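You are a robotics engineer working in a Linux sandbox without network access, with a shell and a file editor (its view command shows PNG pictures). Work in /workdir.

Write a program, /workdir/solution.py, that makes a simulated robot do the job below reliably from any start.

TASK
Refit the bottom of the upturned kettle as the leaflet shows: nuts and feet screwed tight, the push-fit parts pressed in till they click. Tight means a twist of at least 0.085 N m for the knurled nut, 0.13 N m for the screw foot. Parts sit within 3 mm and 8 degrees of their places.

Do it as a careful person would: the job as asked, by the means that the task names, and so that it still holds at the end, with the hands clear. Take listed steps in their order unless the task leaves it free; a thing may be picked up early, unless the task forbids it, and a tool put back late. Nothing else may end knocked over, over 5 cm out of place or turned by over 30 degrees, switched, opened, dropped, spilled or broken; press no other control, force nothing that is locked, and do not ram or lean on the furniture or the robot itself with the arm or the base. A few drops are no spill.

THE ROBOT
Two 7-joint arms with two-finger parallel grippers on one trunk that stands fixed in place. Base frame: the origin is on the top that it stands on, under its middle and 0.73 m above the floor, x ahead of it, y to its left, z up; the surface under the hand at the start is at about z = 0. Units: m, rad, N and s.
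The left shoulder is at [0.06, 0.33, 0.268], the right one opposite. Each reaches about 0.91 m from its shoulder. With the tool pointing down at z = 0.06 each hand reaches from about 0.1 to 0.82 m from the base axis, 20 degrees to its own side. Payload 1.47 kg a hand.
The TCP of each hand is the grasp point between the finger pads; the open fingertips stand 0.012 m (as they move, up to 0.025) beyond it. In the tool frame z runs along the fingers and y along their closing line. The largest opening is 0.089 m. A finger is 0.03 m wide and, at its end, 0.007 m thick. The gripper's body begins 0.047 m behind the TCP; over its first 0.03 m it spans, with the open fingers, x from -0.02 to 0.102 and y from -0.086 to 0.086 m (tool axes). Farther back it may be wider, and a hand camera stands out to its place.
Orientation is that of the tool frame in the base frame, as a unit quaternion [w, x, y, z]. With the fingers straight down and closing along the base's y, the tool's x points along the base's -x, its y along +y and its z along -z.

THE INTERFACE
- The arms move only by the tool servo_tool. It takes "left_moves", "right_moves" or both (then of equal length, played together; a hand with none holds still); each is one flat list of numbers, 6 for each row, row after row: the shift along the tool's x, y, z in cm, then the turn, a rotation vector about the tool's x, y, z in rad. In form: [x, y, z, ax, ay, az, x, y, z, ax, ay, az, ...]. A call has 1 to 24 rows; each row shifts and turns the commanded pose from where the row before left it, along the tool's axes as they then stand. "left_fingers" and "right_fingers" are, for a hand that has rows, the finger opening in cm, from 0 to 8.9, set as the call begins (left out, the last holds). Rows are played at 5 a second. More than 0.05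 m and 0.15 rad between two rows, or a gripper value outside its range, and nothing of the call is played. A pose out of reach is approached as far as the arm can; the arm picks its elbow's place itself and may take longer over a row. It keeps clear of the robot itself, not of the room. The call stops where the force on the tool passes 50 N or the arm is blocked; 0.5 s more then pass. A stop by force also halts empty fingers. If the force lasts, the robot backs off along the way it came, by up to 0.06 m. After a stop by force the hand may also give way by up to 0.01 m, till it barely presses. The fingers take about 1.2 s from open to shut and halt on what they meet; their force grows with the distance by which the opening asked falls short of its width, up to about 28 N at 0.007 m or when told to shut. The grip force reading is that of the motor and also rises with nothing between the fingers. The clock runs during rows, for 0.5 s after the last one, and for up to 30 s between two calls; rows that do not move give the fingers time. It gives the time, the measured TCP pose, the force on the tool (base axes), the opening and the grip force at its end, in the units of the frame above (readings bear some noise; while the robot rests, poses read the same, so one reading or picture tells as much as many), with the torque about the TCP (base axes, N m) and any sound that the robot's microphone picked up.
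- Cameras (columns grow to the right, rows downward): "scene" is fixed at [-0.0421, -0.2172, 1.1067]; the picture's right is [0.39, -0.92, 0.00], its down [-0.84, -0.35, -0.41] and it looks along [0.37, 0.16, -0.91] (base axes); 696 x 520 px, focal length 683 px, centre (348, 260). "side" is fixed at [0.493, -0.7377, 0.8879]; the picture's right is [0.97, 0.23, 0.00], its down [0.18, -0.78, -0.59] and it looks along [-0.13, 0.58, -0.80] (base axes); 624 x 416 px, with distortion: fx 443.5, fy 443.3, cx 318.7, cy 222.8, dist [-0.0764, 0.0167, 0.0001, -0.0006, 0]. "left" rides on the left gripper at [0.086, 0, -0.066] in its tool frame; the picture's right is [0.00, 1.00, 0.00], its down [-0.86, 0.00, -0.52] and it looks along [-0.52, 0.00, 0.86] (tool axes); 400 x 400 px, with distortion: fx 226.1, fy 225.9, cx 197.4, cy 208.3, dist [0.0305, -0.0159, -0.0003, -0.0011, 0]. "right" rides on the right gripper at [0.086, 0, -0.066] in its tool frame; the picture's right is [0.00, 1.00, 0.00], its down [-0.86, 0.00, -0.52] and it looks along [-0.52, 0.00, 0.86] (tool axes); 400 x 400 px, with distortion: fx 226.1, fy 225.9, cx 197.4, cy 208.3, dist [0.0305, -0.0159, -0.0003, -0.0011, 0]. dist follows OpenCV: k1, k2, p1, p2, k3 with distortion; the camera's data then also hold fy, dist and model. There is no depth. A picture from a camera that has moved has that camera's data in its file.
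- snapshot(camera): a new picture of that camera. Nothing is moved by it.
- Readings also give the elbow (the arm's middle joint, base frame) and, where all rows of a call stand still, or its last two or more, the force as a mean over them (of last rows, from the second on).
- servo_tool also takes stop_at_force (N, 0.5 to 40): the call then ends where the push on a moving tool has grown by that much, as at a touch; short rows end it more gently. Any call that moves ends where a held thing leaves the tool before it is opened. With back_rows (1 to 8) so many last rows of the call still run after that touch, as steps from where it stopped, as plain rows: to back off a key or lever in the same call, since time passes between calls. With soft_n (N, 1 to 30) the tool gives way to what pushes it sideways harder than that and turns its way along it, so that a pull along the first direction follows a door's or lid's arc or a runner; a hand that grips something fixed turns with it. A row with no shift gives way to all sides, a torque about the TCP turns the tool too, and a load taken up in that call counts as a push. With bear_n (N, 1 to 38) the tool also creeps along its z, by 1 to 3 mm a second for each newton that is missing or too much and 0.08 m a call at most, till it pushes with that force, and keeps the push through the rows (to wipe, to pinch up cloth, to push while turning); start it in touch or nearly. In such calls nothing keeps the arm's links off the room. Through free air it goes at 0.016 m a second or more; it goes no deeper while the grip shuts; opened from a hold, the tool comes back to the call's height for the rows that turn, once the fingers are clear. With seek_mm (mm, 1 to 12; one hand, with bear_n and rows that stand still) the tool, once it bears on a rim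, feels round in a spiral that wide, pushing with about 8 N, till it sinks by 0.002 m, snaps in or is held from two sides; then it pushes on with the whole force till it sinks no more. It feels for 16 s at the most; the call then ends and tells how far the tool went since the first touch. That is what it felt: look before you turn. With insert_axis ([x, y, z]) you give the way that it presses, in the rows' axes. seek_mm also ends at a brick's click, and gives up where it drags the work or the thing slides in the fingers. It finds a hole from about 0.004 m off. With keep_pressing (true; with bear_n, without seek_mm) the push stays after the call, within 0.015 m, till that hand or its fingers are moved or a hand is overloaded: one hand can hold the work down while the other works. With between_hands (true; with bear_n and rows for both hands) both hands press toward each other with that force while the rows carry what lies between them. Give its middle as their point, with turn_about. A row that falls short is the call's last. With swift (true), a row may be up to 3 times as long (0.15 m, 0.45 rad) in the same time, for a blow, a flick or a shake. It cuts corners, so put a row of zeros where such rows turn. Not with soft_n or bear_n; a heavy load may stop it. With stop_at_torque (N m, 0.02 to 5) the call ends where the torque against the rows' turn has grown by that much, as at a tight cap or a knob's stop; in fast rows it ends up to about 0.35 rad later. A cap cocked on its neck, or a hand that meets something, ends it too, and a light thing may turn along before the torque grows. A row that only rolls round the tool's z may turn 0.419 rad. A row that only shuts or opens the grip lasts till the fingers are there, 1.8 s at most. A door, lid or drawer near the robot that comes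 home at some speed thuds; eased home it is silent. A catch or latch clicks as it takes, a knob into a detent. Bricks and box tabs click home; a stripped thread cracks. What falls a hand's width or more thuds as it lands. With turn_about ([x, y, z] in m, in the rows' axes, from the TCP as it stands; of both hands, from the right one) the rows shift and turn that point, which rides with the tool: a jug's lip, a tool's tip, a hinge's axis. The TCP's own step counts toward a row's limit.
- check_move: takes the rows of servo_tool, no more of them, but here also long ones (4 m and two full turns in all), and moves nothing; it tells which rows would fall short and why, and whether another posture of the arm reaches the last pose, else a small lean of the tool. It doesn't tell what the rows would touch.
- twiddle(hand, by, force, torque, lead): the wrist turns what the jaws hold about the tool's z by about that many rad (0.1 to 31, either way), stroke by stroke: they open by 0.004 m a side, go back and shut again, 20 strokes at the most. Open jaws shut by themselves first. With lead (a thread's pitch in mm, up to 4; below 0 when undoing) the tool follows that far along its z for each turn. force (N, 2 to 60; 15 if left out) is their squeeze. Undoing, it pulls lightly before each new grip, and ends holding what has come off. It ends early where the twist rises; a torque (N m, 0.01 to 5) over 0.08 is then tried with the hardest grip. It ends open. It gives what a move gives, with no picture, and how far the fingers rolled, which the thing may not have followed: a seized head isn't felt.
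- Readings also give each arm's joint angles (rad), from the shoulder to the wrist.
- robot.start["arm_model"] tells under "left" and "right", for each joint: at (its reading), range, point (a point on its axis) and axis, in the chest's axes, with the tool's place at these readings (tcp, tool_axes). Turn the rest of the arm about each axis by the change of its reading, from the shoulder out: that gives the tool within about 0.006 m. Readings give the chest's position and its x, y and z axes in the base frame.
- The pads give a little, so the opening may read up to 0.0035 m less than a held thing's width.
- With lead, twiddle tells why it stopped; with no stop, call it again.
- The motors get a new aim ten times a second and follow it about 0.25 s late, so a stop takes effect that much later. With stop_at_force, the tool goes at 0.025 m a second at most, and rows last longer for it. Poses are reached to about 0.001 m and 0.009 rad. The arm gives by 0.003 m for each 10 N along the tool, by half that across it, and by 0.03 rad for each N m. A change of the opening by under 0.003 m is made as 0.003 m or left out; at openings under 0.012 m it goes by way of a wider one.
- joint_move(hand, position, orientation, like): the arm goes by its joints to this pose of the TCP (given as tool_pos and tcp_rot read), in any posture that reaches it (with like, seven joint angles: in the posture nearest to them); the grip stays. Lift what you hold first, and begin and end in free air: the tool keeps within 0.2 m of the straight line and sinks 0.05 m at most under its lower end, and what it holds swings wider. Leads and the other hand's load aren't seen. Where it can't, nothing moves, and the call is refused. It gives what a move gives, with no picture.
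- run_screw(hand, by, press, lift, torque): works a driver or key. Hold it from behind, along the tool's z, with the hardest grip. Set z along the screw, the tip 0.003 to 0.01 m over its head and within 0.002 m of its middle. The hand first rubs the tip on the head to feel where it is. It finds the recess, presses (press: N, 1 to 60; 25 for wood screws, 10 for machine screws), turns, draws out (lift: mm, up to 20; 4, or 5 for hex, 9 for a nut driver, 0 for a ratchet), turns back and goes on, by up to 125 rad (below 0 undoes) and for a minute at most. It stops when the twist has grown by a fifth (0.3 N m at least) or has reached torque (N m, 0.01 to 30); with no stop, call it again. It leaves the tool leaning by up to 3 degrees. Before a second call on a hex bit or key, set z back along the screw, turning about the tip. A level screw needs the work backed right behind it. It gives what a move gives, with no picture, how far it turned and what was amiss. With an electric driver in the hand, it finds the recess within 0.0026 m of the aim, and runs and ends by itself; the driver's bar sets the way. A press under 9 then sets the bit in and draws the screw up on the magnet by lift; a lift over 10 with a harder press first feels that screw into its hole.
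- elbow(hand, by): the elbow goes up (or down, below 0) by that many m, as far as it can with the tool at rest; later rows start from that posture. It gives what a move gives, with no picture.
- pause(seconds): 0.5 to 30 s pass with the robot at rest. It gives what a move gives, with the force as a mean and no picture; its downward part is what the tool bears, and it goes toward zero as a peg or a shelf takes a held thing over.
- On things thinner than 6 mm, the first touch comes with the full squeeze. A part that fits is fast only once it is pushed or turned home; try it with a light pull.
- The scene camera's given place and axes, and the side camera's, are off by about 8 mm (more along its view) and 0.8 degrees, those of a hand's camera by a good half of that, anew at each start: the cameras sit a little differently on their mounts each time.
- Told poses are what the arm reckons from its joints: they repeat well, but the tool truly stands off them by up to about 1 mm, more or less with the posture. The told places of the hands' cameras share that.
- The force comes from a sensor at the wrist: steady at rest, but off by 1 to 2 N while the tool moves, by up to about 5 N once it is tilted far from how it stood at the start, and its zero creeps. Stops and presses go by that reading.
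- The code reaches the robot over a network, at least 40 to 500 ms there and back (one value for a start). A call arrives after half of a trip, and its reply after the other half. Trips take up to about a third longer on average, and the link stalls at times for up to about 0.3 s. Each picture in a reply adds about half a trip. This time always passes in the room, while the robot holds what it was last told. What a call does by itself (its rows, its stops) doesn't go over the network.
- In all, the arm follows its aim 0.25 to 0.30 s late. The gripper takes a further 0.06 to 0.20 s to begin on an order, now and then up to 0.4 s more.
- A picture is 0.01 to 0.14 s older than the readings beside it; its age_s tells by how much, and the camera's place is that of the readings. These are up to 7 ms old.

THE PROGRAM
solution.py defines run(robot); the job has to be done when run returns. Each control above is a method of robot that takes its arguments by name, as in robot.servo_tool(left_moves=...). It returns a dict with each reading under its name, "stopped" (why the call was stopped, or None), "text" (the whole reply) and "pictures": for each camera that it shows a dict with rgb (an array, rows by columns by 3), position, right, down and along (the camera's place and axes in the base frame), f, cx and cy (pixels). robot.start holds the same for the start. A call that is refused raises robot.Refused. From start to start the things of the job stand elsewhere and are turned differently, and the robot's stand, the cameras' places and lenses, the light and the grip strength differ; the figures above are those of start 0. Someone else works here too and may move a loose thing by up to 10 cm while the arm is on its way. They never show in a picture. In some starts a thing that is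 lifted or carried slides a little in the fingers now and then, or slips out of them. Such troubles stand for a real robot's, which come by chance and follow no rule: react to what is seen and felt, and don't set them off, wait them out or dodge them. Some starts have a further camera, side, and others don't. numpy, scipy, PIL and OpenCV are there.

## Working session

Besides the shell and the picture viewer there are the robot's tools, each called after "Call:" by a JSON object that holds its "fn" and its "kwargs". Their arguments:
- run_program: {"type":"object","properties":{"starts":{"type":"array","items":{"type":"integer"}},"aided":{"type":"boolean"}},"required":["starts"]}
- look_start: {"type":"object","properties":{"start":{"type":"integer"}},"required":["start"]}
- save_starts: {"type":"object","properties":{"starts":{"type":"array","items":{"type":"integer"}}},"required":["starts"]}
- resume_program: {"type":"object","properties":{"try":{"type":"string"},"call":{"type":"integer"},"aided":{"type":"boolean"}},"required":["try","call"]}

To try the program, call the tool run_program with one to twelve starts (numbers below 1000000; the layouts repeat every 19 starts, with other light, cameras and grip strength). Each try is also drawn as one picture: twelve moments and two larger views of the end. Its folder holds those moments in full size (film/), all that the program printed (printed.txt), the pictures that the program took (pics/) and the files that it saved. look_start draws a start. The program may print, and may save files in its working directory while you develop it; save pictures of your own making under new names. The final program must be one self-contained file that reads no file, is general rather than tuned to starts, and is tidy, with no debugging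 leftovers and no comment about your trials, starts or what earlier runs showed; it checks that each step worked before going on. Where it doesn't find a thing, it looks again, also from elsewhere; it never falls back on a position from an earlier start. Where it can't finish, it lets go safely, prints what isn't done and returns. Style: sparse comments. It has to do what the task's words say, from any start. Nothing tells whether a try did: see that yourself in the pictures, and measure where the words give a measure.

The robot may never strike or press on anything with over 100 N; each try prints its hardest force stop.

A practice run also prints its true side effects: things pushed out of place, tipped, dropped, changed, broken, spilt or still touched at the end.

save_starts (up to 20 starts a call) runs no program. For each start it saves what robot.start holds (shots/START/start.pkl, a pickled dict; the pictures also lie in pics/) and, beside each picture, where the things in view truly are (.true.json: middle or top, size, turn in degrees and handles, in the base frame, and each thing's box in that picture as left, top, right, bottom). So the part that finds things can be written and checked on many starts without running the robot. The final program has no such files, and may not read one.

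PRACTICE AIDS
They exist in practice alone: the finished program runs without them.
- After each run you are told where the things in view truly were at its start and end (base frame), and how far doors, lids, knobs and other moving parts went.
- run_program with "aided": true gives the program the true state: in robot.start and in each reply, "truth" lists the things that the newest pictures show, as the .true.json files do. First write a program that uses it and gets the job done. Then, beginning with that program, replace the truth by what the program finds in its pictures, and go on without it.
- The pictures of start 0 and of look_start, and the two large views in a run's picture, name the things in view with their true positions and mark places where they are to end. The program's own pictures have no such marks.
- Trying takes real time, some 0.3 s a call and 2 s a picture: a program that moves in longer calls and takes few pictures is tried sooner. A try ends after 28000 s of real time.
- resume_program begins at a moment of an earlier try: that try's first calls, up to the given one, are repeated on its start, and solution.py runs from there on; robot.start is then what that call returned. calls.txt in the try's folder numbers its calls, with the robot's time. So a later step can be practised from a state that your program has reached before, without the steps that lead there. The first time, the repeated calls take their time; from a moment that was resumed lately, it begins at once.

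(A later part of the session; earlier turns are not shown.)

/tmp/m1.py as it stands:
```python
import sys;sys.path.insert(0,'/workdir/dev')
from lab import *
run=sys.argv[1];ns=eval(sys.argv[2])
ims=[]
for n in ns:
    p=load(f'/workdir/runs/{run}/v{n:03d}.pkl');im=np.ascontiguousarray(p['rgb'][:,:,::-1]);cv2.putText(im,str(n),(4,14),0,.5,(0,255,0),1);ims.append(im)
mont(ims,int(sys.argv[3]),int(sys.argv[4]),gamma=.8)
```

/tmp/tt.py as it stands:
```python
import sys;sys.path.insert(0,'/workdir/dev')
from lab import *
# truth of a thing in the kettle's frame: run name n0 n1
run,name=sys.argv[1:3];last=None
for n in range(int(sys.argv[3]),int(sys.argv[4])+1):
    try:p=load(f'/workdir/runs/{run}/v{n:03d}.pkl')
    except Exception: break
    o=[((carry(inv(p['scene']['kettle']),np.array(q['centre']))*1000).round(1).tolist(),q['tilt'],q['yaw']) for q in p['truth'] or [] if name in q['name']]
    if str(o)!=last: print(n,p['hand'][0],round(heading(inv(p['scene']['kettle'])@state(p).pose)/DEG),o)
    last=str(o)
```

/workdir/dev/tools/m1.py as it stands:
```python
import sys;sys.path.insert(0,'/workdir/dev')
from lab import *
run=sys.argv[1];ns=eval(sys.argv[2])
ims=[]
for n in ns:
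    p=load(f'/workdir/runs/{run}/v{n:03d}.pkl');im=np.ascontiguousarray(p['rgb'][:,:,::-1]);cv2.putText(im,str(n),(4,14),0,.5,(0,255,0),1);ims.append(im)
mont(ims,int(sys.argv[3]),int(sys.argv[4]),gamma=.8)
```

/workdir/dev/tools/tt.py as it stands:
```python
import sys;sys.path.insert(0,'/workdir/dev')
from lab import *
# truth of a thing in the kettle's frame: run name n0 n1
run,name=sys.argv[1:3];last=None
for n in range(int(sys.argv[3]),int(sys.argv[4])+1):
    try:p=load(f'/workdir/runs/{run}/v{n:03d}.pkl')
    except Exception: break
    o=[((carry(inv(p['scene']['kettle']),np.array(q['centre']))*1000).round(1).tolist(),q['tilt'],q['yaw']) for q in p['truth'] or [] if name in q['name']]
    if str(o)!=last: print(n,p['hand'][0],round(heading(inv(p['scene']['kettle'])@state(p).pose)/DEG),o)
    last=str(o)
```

View /workdir/runs/055_start114/film.png

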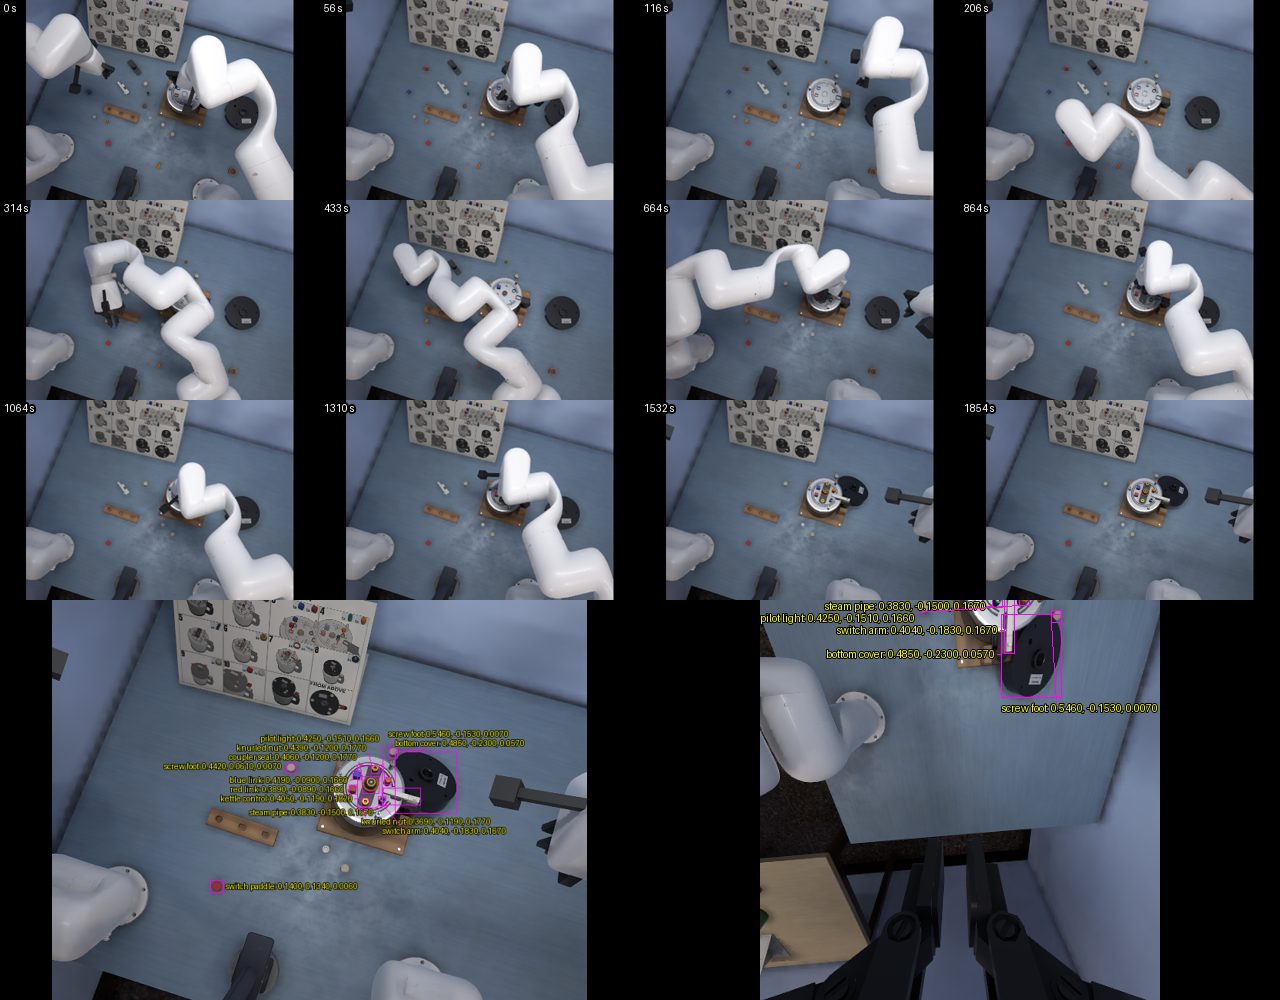

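```bash
cd /workdir && awk '$2>=454 && $2<=473' runs/055_start123/calls_dev.txt | sed 's/  */ /g' | cut -c1-170; echo; awk '$2>=1218 && $2<=1227' runs/055_start120/calls_dev.txt | sed 's/  */ /g' | cut -c1-170; echo;  awk '$2>=1249 && $2<=1257' runs/055_start120/calls_dev.txt | sed 's/  */ /g' | cut -c1-170; python3 /tmp/tt.py 055_start123 control 70 84;  python3 /tmp/m1.py 055_start123 "[72,73,76,79,80,81,82,84]" 4 350
```

```text
 675.1 454 servo l p [593.3 1.7 40.9] w 21.9 g 27.3 F [-0.4 0.2 -0.1] M [-0.01 -0.03 0.02] {'left_moves': 1, 'left_fingers': 0.0} | None | None
 676.2 455 pause l p [593.3 1.7 40.9] w 21.9 g 28.2 F [-0.4 0.2 0. ] M [-0.04 -0.08 0.03] {'seconds': 0.5} | None | None
 677.7 457 servo l p [593.6 2.1 91.1] w 21.9 g 4.4 F [-0.3 -0.2 -0.9] M [ 0.03 -0.04 0.02] {'left_moves': 3} | None | None
 681.0 458 joint l p [586.9 -53.5 134.1] w 21.9 g 27.8 F [ 0.3 0.3 -0.4] M [-0.04 0.05 0.03] {} | None | None
 682.1 459 pause l p [587.2 -53.8 134.6] w 21.9 g 27.6 F [-0.2 0.5 -0.6] M [-0.08 -0.03 0.01] {'seconds': 0.5} | None | None
 686.5 461 joint l p [566.6 52.4 134.7] w 21.9 g 27.8 F [-0.4 -0.3 -1.4] M [ 0.03 -0.1 0.04] {} | None | None
 687.6 462 pause l p [566.6 52.2 134.5] w 21.9 g 27.9 F [-0.4 -0.4 -1.3] M [ 0.05 -0.08 0.05] {'seconds': 0.5} | None | None
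 691.4 464 joint l p [524.2 218.7 359.6] w 21.9 g 28.1 F [-0.2 -0.1 -0.7] M [ 0.01 -0.03 0.02] {} | None | None
 693.8 465 joint l p [552.8 46.3 134.3] w 21.9 g 27.9 F [-0.4 0.3 -0.2] M [-0.03 -0.06 0.01] {} | None | None
 695.0 466 pause l p [552.6 46.4 135.1] w 21.9 g 28.1 F [-0.7 0.5 -0.2] M [-0.07 -0.09 0.01] {'seconds': 0.5} | None | None
 699.4 468 joint l p [496.3 182.3 388.6] w 21.9 g 28.0 F [-0.7 -0.1 -0.9] M [ 0.02 -0.12 0.01] {} | None | None
 703.0 469 joint l p [ 475.9 -241.4 198.9] w 21.9 g 28.2 F [-1.4 -0.7 -2.3] M [-0.02 -0.21 0.13] {} | None | None
 704.1 470 pause l p [ 475.8 -241.5 199.1] w 21.9 g 27.9 F [-1.2 -0.7 -2.4] M [-0.04 -0.19 0.12] {'seconds': 0.5} | None | None
 706.9 472 servo l p [ 475.6 -241.5 199.1] w 39.7 g 0.0 F [-1.1 -0.9 -2.2] M [-0.03 -0.17 0.11] {'left_moves': 1, 'left_fingers': 4.0} | None | thud
 708.4 473 joint l p [ 483.3 -234.6 94.7] w 39.7 g 0.1 F [-1.1 -0.4 -1.1] M [ 0.03 -0.15 0.04] {} | None | None

 1889.7 1218 servo l p [478.9 180.5 32.2] w 15.6 g 27.7 F [ 0.4 0. -0.7] M [-0.01 0.07 0. ] {'left_moves': 1, 'left_fingers': 0.0} | None | None
 1890.9 1219 pause l p [478.9 180.5 32.2] w 15.6 g 28.2 F [ 0.6 0.1 -0.6] M [-0.02 0.1 0. ] {'seconds': 0.5} | None | None
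 1892.3 1221 servo l p [479.6 179.7 82.4] w 15.6 g 0.5 F [ 0.9 0.1 -0.9] M [-0.02 0.15 0. ] {'left_moves': 3} | None | None
 1896.1 1222 joint l p [449.7 199.8 134.5] w 15.6 g 28.0 F [ 0.4 0.1 -0.6] M [-0.03 0.05 -0.01] {} | None | None
 1897.2 1223 pause l p [450. 199.5 134.7] w 15.6 g 27.8 F [ 0.4 0.1 -0.7] M [-0.04 0.05 0. ] {'seconds': 0.5} | None | None
 1902.0 1225 servo l p [449.9 199.5 134.6] w 39.6 g 0.1 F [ 0.5 0.2 -0.6] M [-0.04 0.06 -0.01] {'left_moves': 1, 'left_fingers': 4.0} | None | thud
 1905.2 1226 joint l p [388.7 181. 86.9] w 39.6 g 0.0 F [ 0.2 -0.2 -0.6] M [0.04 0.05 0.02] {} | None | None
 1906.3 1227 pause l p [388.7 181. 86.9] w 39.6 g 0.1 F [ 0.3 -0.1 -0.7] M [0.03 0.05 0.02] {'seconds': 0.5} | None | None

 1948.5 1249 pause l p [505.8 142.5 29.1] w 15.6 g 27.9 F [ 0.6 0.6 -0.6] M [-0.2 0.1 -0.04] {'seconds': 0.5} | None | None
 1950.0 1251 servo l p [506.4 143.5 79. ] w 15.6 g 0.4 F [ 0.5 0.6 -1.1] M [-0.19 0.07 -0.03] {'left_moves': 3} | None | None
 1953.1 1252 joint l p [506.3 143.4 78.7] w 0.0 g 22.4 F [ 0.6 0.4 -1.2] M [-0.18 0.08 -0.05] {} | stopped (left hand): the held thing left the tool; the commanded pose i
 1955.0 1253 joint l p [531.1 136. 134.6] w 0.0 g 22.9 F [ 0.5 0.4 -0.8] M [-0.07 0.1 0.01] {} | None | None
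 1956.1 1254 pause l p [531.1 135.9 134.5] w 0.0 g 22.7 F [ 0.5 0.4 -0.9] M [-0.08 0.09 0.01] {'seconds': 0.5} | None | None
 1959.9 1256 servo l p [531. 135.9 134.5] w 27.9 g 0.0 F [ 0.3 0.4 -0.9] M [-0.08 0.07 0.01] {'left_moves': 1, 'left_fingers': 2.8} | None | None
 1961.2 1257 joint l p [521.9 201. 82. ] w 27.9 g 0.1 F [ 0.3 0.1 -0.7] M [-0.02 0.05 0.02] {} | None | None
70 l 119 [([-20.7, 192.6, -139.7], 0, -96.0)]
72 l 67 [([-19.7, 191.6, -139.7], 0, -96.0)]
73 l 129 [([32.2, 188.9, -45.7], 10, -35.0)]
74 l 41 [([-67.0, 169.3, -45.7], 10, -123.0)]
75 l -130 [([-69.3, 147.3, -44.7], 10, 67.0)]
76 l 6 [([234.7, 72.2, 21.3], 31, -160.0)]
77 l -31 [([159.6, -5.8, -141.7], 97, -59.0)]
```

View /tmp/a.png

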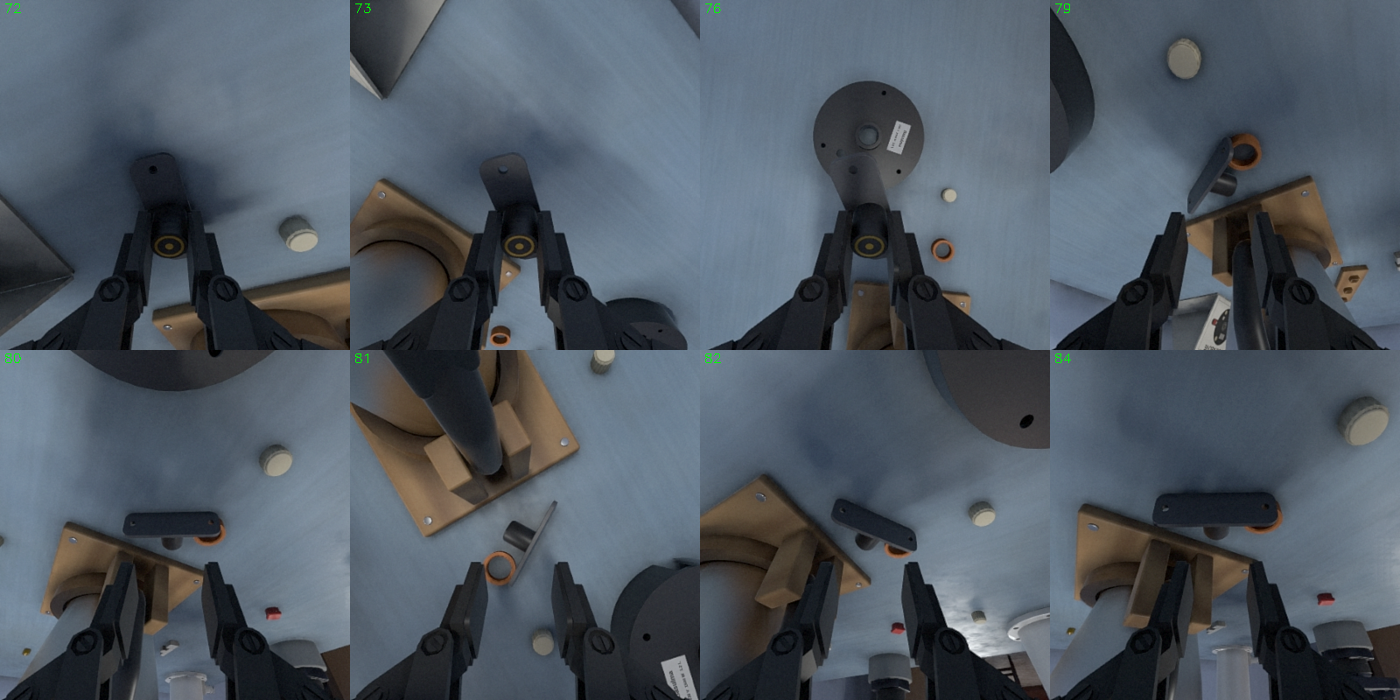

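```bash
cd /workdir && wc -l dev/src/*.py
```

```text
   131 dev/src/a_geo.py
   123 dev/src/b_arm.py
   210 dev/src/c_move.py
   119 dev/src/d_parts.py
   251 dev/src/e_see.py
   142 dev/src/f_find.py
   266 dev/src/g_spot.py
   348 dev/src/h_scene.py
   232 dev/src/i_grasp.py
   567 dev/src/j_job.py
  2389 total
```

```bash
cd /workdir && sed -n 1,420p dev/src/j_job.py
```

```text
# ---------------------------------------------------------------- handling

class Handler(Planner):
    def gripping(self, arm):
        width, force = (0.013, 2.5) if arm.held.kind is SEAL else (max(arm.held.width - 0.004, MM), 8)
        return arm.opening > width and self.reply[arm.name + "_gripper_force"] > force

    def check_hold(self, arm):
        if not self.gripping(arm):
            name, self.last_place = arm.held.kind.name, arm.pose[:3, 3]
            arm.hold(None)
            raise Trouble("the %s slipped out" % name)

    def take(self, step):
        """Ends with the step's part held upright from above."""
        thing, watcher, shifts, looks, hovers = None, None, 0, 0, 0
        for _ in range(24):
            self.stay = 1.5 * max(hovers, 1)
            if thing is None:
                thing, watcher = self.find(step.kind, self.last_place), None
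            self.last_place, thing.shifts = thing.middle, shifts
            unsure = thing.doubtful or not (thing.upright or thing.evidence or thing.expected)
            plan = None if unsure else self.plan_grasp(thing, step)
            looks = looks + 1 if plan is None and not unsure else looks
            if looks > 2:
                self.dismiss(thing)
                raise Trouble("no way to take the %s" % thing.kind.name)
            if plan is None:
                watcher = self.look_round(thing)
                thing = self.examine(watcher, thing)
                continue
            arm, grasp, self.plan = plan.arm, plan.tag, plan
            note("plan", step.kind.name, arm.name, "cost", round(plan.cost, 2), round(grasp.cost, 2), "lean", round(np.arccos(min(1, -plan.goal[2, 2])) / DEG), "final" if grasp.lay is None else grasp.lay[2, :3].round(1), (thing.middle / MM).round(1), thing.pose[2, :3].round(2))  # DEV
            if step.kind is COVER and grasp.lay is None and not self.measured_from(grasp.onward):
                self.measure_kettle(grasp.onward)
                watcher = None
            if abs(arm.opening - plan.opening) > 0.002:
                self.fingers(arm, plan.opening)
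            if watcher is not arm or not self.stands_at(arm, plan.hover):
                self.go(arm, plan.hover, plan.posture)
                thing, watcher, hovers = self.examine(arm, thing), arm, hovers + 1
                continue
            self.stay, hovers = 1.5, 0
            self.close_on(plan, thing)
            self.slide(arm, plan.hover)
            self.check_hold(arm)
            if grasp.lay is None:
                return arm
            if thing.open_above:
                arm = self.hand_over(arm, step)
            shifts += size(grasp.lay[2, :3] - thing.pose[2, :3]) < 0.1 and not thing.propped
            thing, watcher = self.put(arm, step, grasp.lay), None
        raise Trouble("the %s does not come right" % step.kind.name)

    def measured_from(self, plan):
        return self.gauge is not None and self.gauge[0] is plan.arm and size(turn_of(inv(self.gauge[1]) @ plan.goal)) < 0.6

    def measure_kettle(self, plan):
        """The cover hides the kettle, so the camera measures it beforehand from where the hand will come."""
        self.go(plan.arm, plan.hover, plan.posture)
        self.track_kettle(self.look(plan.arm))
        self.gauge = plan.arm, plan.goal

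    def close_on(self, plan, thing):
        arm, grasp = plan.arm, plan.tag
        self.slide(arm, moved(plan.goal, plan.way * 0.025))
        if self.slide(arm, plan.goal, step=0.005, stop_at_force=5)["stopped"] and apart(arm.pose, plan.goal) > 0.002:
            self.loose.remove(thing)
            raise Trouble("the fingers met something on the way to the %s" % thing.kind.name)
        self.settle(arm, plan.goal)
        self.fingers(arm, 0.02 if thing.kind is SEAL else 0)
        held = Thing(thing.kind, inv(arm.pose) @ thing.pose, 1)
        held.pose[1, 3], held.width = inv(grasp.pose)[1, 3], grasp.width
        note("pick", "width", round(arm.opening / MM, 1), "of", round(grasp.width / MM, 1), "off", ((inv(plan.goal) @ arm.pose)[:3, 3] / MM).round(2))  # DEV
        self.loose.remove(thing)
        arm.hold(held)
        under, over = (0.004, 0.004) if grasp.lay is not None else (0.0025, 0.0025) if thing.kind in LINK_KINDS else (0.002, 0.001)
        if not self.gripping(arm) or thing.kind is not SEAL and not -under < arm.opening - grasp.width < over:
            arm.hold(None)
            self.fingers(arm, plan.opening)
            self.slide(arm, plan.hover)
            self.scan(self.look(arm))
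            raise Trouble("the fingers did not close on the %s" % thing.kind.name)
        if thing.kind in LINK_KINDS and grasp.lay is None and (arm.opening > 0.013) != (grasp.width > 0.013):
            held.pose, held.width = held.pose @ at(yaw=np.pi / 2), 0.026 - grasp.width
        self.look(arm)  # DEV

    def hand_over(self, giver, step):
        """Turns the upturned cover towards the other hand, which takes it by its boss."""
        taker, grasp, back, opening = self.other(giver), next(fitting_grasps(step)), at(z=-0.07), 0.052
        choices = self.random.uniform((0.25, -0.2, 0.3, -0.5, 0, 0), (0.5, 0.2, 0.45, 0.5, 2 * np.pi, 2 * np.pi), (200, 6))
        places = np.array([at(*choice[:4]) @ spin(x=giver.side * np.pi / 2) @ at(yaw=choice[4]) for choice in choices])
        gives, takes = places @ inv(giver.held.pose), places @ np.array([at(yaw=yaw) for yaw in choices[:, 5]]) @ grasp.pose
        giving, costs = self.postures(giver, gives, follow=[gives @ back])
        taking, more = self.postures(taker, takes @ back, opening, [takes])
        room = np.minimum(*[self.hand_gap(arm, poses @ back, opening) for arm, poses in ((giver, gives), (taker, takes))])
        costs += more - 100 * np.minimum(room, self.hand_gap(giver, gives, opening))
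        best = costs.argmin()
        if not np.isfinite(costs[best]):
            raise Trouble("no room to turn the cover over")
        note("hand over", choices[best].round(2), round(costs[best], 2), giving[best].round(2), taking[best].round(2))  # DEV
        self.fingers(taker, opening)
        self.go(giver, gives[best], giving[best])
        self.check_hold(giver)
        self.travel(taker, takes[best] @ back, taking[best])
        views, body = [self.look(taker)], HOLLOW_COVER[:3]
        free = np.vstack([np.eye(6)[:3], np.c_[np.zeros((2, 3)), places[best, :3, :2].T]])
        pose, agree, _ = refine(views, body, search(views, body, places[best], grid(free, *[(0.008, 0.002)] * 3), every=2), free)
        note("shown", ((inv(places[best]) @ pose)[:3, 3] / MM).round(1), (turn_of(inv(places[best]) @ pose) / DEG).round(1), round(agree, 2))  # DEV
        cover = Thing(COVER, pose if agree > 0.45 else places[best], 1)
        goal = cover.pose @ inv(places[best]) @ takes[best]
        self.loose.append(cover)
        self.close_on(Plan(0, taker, goal, goal @ back, None, opening, grasp), cover)
        self.fingers(giver, 0.016)
        giver.hold(None)
        for arm in giver, taker:
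            self.slide(arm, arm.pose @ back)
        self.check_hold(taker)
        return taker

    def put(self, arm, step, lay):
        """Sets the held part down on a bare place, turned as given."""
        for _ in range(4):
            plan = self.plan = self.plan_put(arm, step, lay)
            self.go(arm, plan.hover, plan.posture)
            self.check_hold(arm)
            self.scan(self.look(arm))
            placed = plan.tag
            if self.fine_gap(plan.goal[None], plan.opening)[0] > 0 and clearance([thing.solid for thing in self.loose], placed.filling()[None], 0.0)[0] > 0.005:
                break
        note("put", (placed.middle / MM).round(1), "drop", round((plan.goal @ arm.held.pose - placed.pose)[2, 3] / MM, 1), "lean", round(np.arccos(min(1, -plan.goal[2, 2])) / DEG), round(plan.cost, 2))  # DEV
        self.slide(arm, moved(plan.goal, UP * 0.012))
        self.settle(arm, moved(plan.goal, UP * 0.008))
        self.slide(arm, moved(plan.goal, -UP * 0.004), step=0.002, stop_at_force=2.5)
        self.fingers(arm, plan.opening)
        arm.hold(None)
        self.slide(arm, plan.hover)
        placed.expected = True
        self.loose.append(placed)
        return placed


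# ---------------------------------------------------------------- fitting

class Fitter(Handler):
    def __init__(self, robot):
        super().__init__(robot)
        self.last_place = self.gauge = self.plan = None
        self.zero = np.zeros(3)

    def height(self, arm, goal):
        return arm.pose[2, 3] - goal[2, 3]

    def inward(self, arm):
        way = (arm.base - arm.pose[:3, 3]) * (1, 1, 0)
        return way / size(way)

    def press(self, arm, most, done=lambda: False, stride=9):
        """Pushes straight down in steps, making up for the arm's sideways give."""
        start, leaned = arm.pose[:3, 3].copy(), (arm.force - self.zero)[2]
        for _ in range(16):
            force = arm.force - self.zero
            if done() or force[2] > most - 2:
                break
            more = min(stride, most - force[2])
            aside = self.inward(arm) * (force[2] + more - leaned) * 0.06 * MM + (force * 0.12 * MM + 0.3 * (start - arm.pose[:3, 3])) * (1, 1, 0)
            leaned = force[2] + more
            self.nudge(arm, aside - UP * more * 0.4 * MM)

    def ease(self, arm):
        for _ in range(6):
            force = arm.force - self.zero
            if force[2] < 3:
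                break
            self.nudge(arm, (UP * force[2] * 0.4 - self.inward(arm) * force[2] * 0.07 + force * (0.12, 0.12, 0)) * MM)

    def come_over(self, arm, pose):
        self.slide(arm, pose, rest=1)
        self.settle(arm, pose)
        self.call("pause", seconds=0.5)
        self.zero = arm.force

    def touch_down(self, arm, goal, force=4):
        self.slide(arm, moved(goal, -UP * 0.003), step=0.003, stop_at_force=force)

    def in_hand(self, arm, view):
        """How the held part has slid along the pads, as far as the camera can tell."""
        held = arm.held
        body, pose = centred(held.kind), arm.pose @ held.pose @ at(*held.kind.middle)
        x, y, z = arm.pose[:3, :3].T
        free = np.array([np.r_[x, 0, 0, 0], np.r_[0, 0, 0, y], np.r_[y, 0, 0, 0], np.r_[0, 0, 0, z]])
        best = search([view], body, pose, grid(free, (0.008, 0.0005), (0.2, 0.05), (0.0005, 0.0005)), every=1 + 3 * (held.kind is COVER))
        best, agree, _ = refine([view], body, best, free[:3 + bool(held.kind.period)], reaches=(2, 1.5, 1.5, 1.2))
        note("in hand", ((best - pose)[:3, 3] @ arm.pose[:3, :3] / MM).round(2), (turn_of(best @ inv(pose)) @ arm.pose[:3, :3] / DEG).round(1), round(agree, 2))  # DEV
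        return inv(arm.pose) @ best @ at(*-held.kind.middle), agree

    def seat_plan(self, arm, step, held):
        plans = self.seat_plans([arm], step, Grasp(inv(held.pose), held.width))
        if not plans:
            raise Trouble("no way to the seat of the %s" % step.kind.name)
        return min(plans, key=lambda plan: plan.cost)

    def insert(self, arm, step):
        held = arm.held
        plan = self.seat_plan(arm, step, held)
        seat, self.plan = inv(self.kettle) @ plan.goal @ held.pose, plan
        self.go(arm, plan.hover, plan.posture)
        self.check_hold(arm)
        if step.kind is not COVER:
            self.track_kettle(self.look(arm))
            self.slide(arm, moved(self.kettle @ seat @ inv(held.pose), UP * (step.meets + 0.012)))
        view = self.look(arm)
        if step.kind is not COVER:
            self.track_kettle(view, 0.002)
        else:
            grip, agree = self.in_hand(arm, view)
            held.pose = grip if agree > 0.4 else held.pose
        goal = self.kettle @ seat @ inv(held.pose)
        self.clicks = 0
        self.come_over(arm, moved(goal, UP * (step.meets + 0.004)))
        self.check_hold(arm)
        note("over", ((arm.pose - goal)[:3, 3] / MM).round(2))  # DEV
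        self.enter(arm, step, goal)
        getattr(self, step.finish)(arm, step, goal)
        self.slide(arm, moved(arm.pose, UP * (plan.hover[2, 3] - arm.pose[2, 3])))

    def enter(self, arm, step, goal):
        """Lowers the part till it stops, and feels for its guide where it stops too high."""
        limit = (step.meets + step.sinks) / 2 if step.finish != "work_on" else step.meets - 0.002
        self.touch_down(arm, goal, 1.5 if step.kind is SEAL else 4)
        note("down", ((arm.pose - goal)[:3, 3] / MM).round(2), "limit", round(limit / MM, 1))  # DEV
        if step.kind is SEAL:
            return
        for reach, most in (0, 10), (2, 16), (3, 19), (4, 19):
            if reach:
                self.ease(arm)
                self.play(arm, np.zeros((3, 6)), bear_n=6, seek_mm=reach)
                note("SEEK", ((arm.pose - goal)[:3, 3] / MM).round(2), str(self.reply["stopped"])[28:70])  # DEV
                self.check_hold(arm)
            if step.kind in SNUG and self.height(arm, goal) < step.meets + 0.001:
                self.twist_down(arm, goal, limit, range(7, most + 1, 3))
            if size((arm.pose - goal)[:2, 3]) > 0.0065 or step.pitch and self.height(arm, goal) < step.sinks - 0.003:
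                break
            if self.height(arm, goal) < limit or self.clicks:
                return
        if self.draws_off(arm, step.meets):
            raise Trouble("the %s does not go onto its seat" % step.kind.name)

    def wiggle(self, arm, down, turn=0.1):
        self.play(arm, [(0, 0, 25 * down, 0, 0, way * turn) for way in (1, -1, -1, 1)])

    def twist_down(self, arm, goal, height, forces, turn=0.1):
        """Works a snug round part down to a height."""
        for most in forces:
            if self.height(arm, goal) < height or self.clicks:
                return
            self.press(arm, most)
            note("work", most, ((arm.pose - goal)[:3, 3] / MM).round(2), (arm.force - self.zero).round(1))  # DEV
            if self.height(arm, goal) > height and not self.clicks:
                self.wiggle(arm, 0.0007, turn)

    def let_go(self, arm):
        self.ease(arm)
        self.fingers(arm, arm.held.width + 0.006)
        arm.hold(None)

    def draws_off(self, arm, height):
        """Draws the held part off its guide. The kettle is light, so a part that sticks is set back instead."""
        self.ease(arm)
        low = arm.pose
        for rise in np.arange(0.004, height + 0.01, 0.005):
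            self.slide(arm, moved(low, UP * rise), step=0.002, rest=3)
            note("draw", round(rise / MM), (arm.force - self.zero).round(1))  # DEV
            if (arm.force - self.zero)[2] < -2:
                self.slide(arm, low, step=0.002)
                return False
        return True

    def take_back(self, arm, step, fault):
        if self.draws_off(arm, step.meets):
            raise Trouble("the %s %s" % (step.kind.name, fault))
        self.let_go(arm)
        raise Lost("the %s %s, and sticks" % (step.kind.name, fault))

    def regrip(self, arm, step, held, height):
        """Takes hold again of a part that stands so high over its seat; returns the tool's pose at the seat."""
        self.slide(arm, moved(arm.pose, UP * 0.03))
        self.fingers(arm, held.width + 0.007)
        plan = self.seat_plan(arm, step, held)
        self.go(arm, plan.hover, plan.posture)
        grip = moved(plan.goal, UP * max(height, 0))
        if self.slide(arm, grip, step=0.005, stop_at_force=5)["stopped"] and apart(arm.pose, grip) > 0.002:
            raise Lost("the %s stands askew" % step.kind.name)
        self.come_over(arm, grip)
        self.fingers(arm, 0)
        arm.hold(held)
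        self.check_hold(arm)
        return plan.goal

    def lay(self, arm, step, goal):
        self.press(arm, 7)
        note("laid", ((arm.pose - goal)[:3, 3] / MM).round(2), self.clicks)  # DEV
        if self.height(arm, goal) > 0.002:
            self.take_back(arm, step, "stays too high")
        self.let_go(arm)

    def work_on(self, arm, step, goal):
        """The pipe may catch on the heater beside it, and is then tried further inward.
        Under a harder push the pads may slide, so its top is felt afterwards."""
        held, inward = arm.held, (self.kettle - goal)[:3, 3] * (1, 1, 0)
        for _ in range(3):
            for shift, most in (0, 9), (0.7, 12), (1.2, 15), (1.6, 18):
                if shift:
                    self.ease(arm)
                    self.wiggle(arm, -0.002)
                    self.settle(arm, moved(goal, UP * self.height(arm, goal) + inward / size(inward) * shift * MM))
                self.twist_down(arm, goal, 0.0015, range(6, most + 1, 3))
                if self.height(arm, goal) < 0.0015:
                    self.press(arm, 22)
                    break
            note("laid", ((arm.pose - goal)[:3, 3] / MM).round(2), self.clicks)  # DEV
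            self.let_go(arm)
            left = 0 if most < 15 else self.push_top(arm, self.reach_top(arm, step, 0), step.meets, 6)
            if abs(left) < 0.0018:
                return
            goal = self.regrip(arm, step, held, left)
        self.take_back(arm, step, "stays too high")

    def click(self, arm, step, goal):
        held = arm.held
        self.press(arm, 33, lambda: self.clicks or self.height(arm, goal) < -0.003)
        note("clicked", self.clicks, ((arm.pose - goal)[:3, 3] / MM).round(2), (arm.force - self.zero).round(1))  # DEV
        self.let_go(arm)
        for most in 40, 44:
            if not self.clicks:
                left = self.push_top(arm, self.reach_top(arm, step, 0), step.meets, most, lambda: self.clicks)
        if not self.clicks:
            self.twist_down(arm, self.regrip(arm, step, held, left), -0.002, range(8, 30, 4), 0.1 * (step.kind in SNUG))
            if not self.clicks:
                self.take_back(arm, step, "does not click")
            self.let_go(arm)

    def reach_top(self, arm, step, opening, yaws=ROUND, rise=0.0):
        """Brings the fingertips over a part; returns the pose in which they would rest on it once it is seated."""
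        top = step.kind.body[0, 6] if step.kind is SWITCH_ARM else step.kind.extent[2]
        spot = self.kettle @ step.seat @ at(*step.kind.pinches[0][0][0, :2], top + rise + fingertip(opening))
        self.slide(arm, moved(arm.pose, UP * (spot[2, 3] + 0.034 - arm.pose[2, 3])))
        plan = min(self.plans([arm], [spot @ at(yaw=yaw) @ DOWN for yaw in yaws], opening), key=lambda plan: plan.cost, default=None)
        if plan is None:
            raise Lost("no room to press on the %s" % step.kind.name)
        local = inv(self.kettle) @ plan.goal
        self.tried.append(plan)
        self.fingers(arm, opening)
        self.go(arm, plan.hover, plan.posture)
        self.track_kettle(self.look(arm))
        return self.kettle @ local

    def push_top(self, arm, goal, height, most, done=lambda: False):
        """Presses with the fingertips on a part that stands about so high over its seat; returns how high it ends."""
        self.come_over(arm, moved(goal, UP * (height + 0.005)))
        self.touch_down(arm, goal, 3)
        note("top", ((arm.pose - goal)[:3, 3] / MM).round(2))  # DEV
        self.press(arm, most, done)
        left = self.height(arm, goal)
        note("top pressed", round(left / MM, 2), (arm.force - self.zero).round(1), round(arm.opening / MM, 1))  # DEV
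        self.ease(arm)
        return left

    def slip_over(self, arm, step, goal):
        """The seal is oval in the grip and rounds out on the coupler's top."""
        for opening in 0.024, 0.028, 0.032, 0.038:
            self.fingers(arm, opening)
        arm.hold(None)
        self.push_seal(arm, step)

    def perch(self, view, step):
        """The pose of the seal's middle as it perches on the coupler."""
        body, free, seat = centred(SEAL), np.eye(6), self.kettle @ step.seat
        coupler = [(seat, shape(disc(20, 0, step.meets / MM)))]
        level = [(sunk, 0, 0) for sunk in (0, 0.004, 0.008, 0.012)]
        leaning = [(0.011 * tilt, yaw, tilt) for yaw in ROUND[::2] for tilt in (0.22, 0.45)]
        guesses = [seat @ at(z=step.meets + SEAL.middle[2] - sunk, yaw=yaw) @ spin(y=tilt) for sunk, yaw, tilt in level + leaning]
        steps = grid(free, (0.004, 0.001), (0.004, 0.001), (0.002, 0.001))
        poses = sorted([search([view], body, guess, steps, coupler) for guess in guesses], key=lambda T: -edge_score([view], body, T, coupler))
        fits = [refine([view], body, pose, free[[0, 1, 3, 4]], coupler, reaches=(2, 1.5, 1.5, 1.2)) for pose in poses[:10]]
        pose, agree, _ = max(fits, key=lambda fit: fit[1] + edge_score([view], body, fit[0], coupler))
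        note("seal lean", round(np.arccos(pose[2, 2]) / DEG), round(agree, 2))  # DEV
        return pose if agree > 0.55 else guesses[0]

    def level_seal(self, arm, step, perch):
        """A push would wedge a seal that leans far. The coupler keeps it round, so it is gripped and turned level."""
        axis = perch[:3, 2]
        yaws = np.arctan2(axis[1], axis[0]) - heading(self.kettle) + np.array([75, 90, 105, -75, -90, -105]) * DEG
        level = self.reach_top(arm, step, 0.039, yaws, step.meets - SEAL.extent[2])
        middle = carry(self.kettle @ step.seat, UP * (step.meets + SEAL.middle[2] - 0.002))
        grip = frame(perch[:3, 3], np.cross(UP, axis) / size(axis[:2]) * np.arccos(axis[2])) @ at(*-middle) @ level
        self.come_over(arm, moved(level, UP * 0.03))
        self.come_over(arm, moved(grip, axis * 0.016))
        self.slide(arm, grip, step=0.003, stop_at_force=5)
        self.fingers(arm, 0.022)
        note("gripped", round(arm.opening / MM, 1), (arm.force - self.zero).round(1), arm.torque)  # DEV
        self.slide(arm, level @ inv(grip) @ arm.pose, turn=0.05, rest=1)
        note("levelled", ((arm.pose - level)[:3, 3] / MM).round(2), round(arm.opening / MM, 1), (arm.force - self.zero).round(1), arm.torque)  # DEV
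        self.wiggle(arm, 0.0005, 0.2)
        self.fingers(arm, 0.038)

    def push_seal(self, arm, step):
        """Presses the seal level and flush with the coupler's top, then down from both sides."""
        left, flush = step.meets, step.meets - SEAL.extent[2]
        for count, opening in enumerate((0.0245, 0.026, 0.0245, 0.027, 0.0255, 0.0245, 0.026)):
            goal = self.reach_top(arm, step, opening)
            if left > flush - 0.004:
                for _ in range(3 if left > flush + 0.0025 else 0):
                    perch = self.perch(arm.last_view, step)
                    if perch[2, 2] > np.cos(16.5 * DEG):
                        break
                    self.level_seal(arm, step, perch)
                    goal = self.reach_top(arm, step, opening)
```

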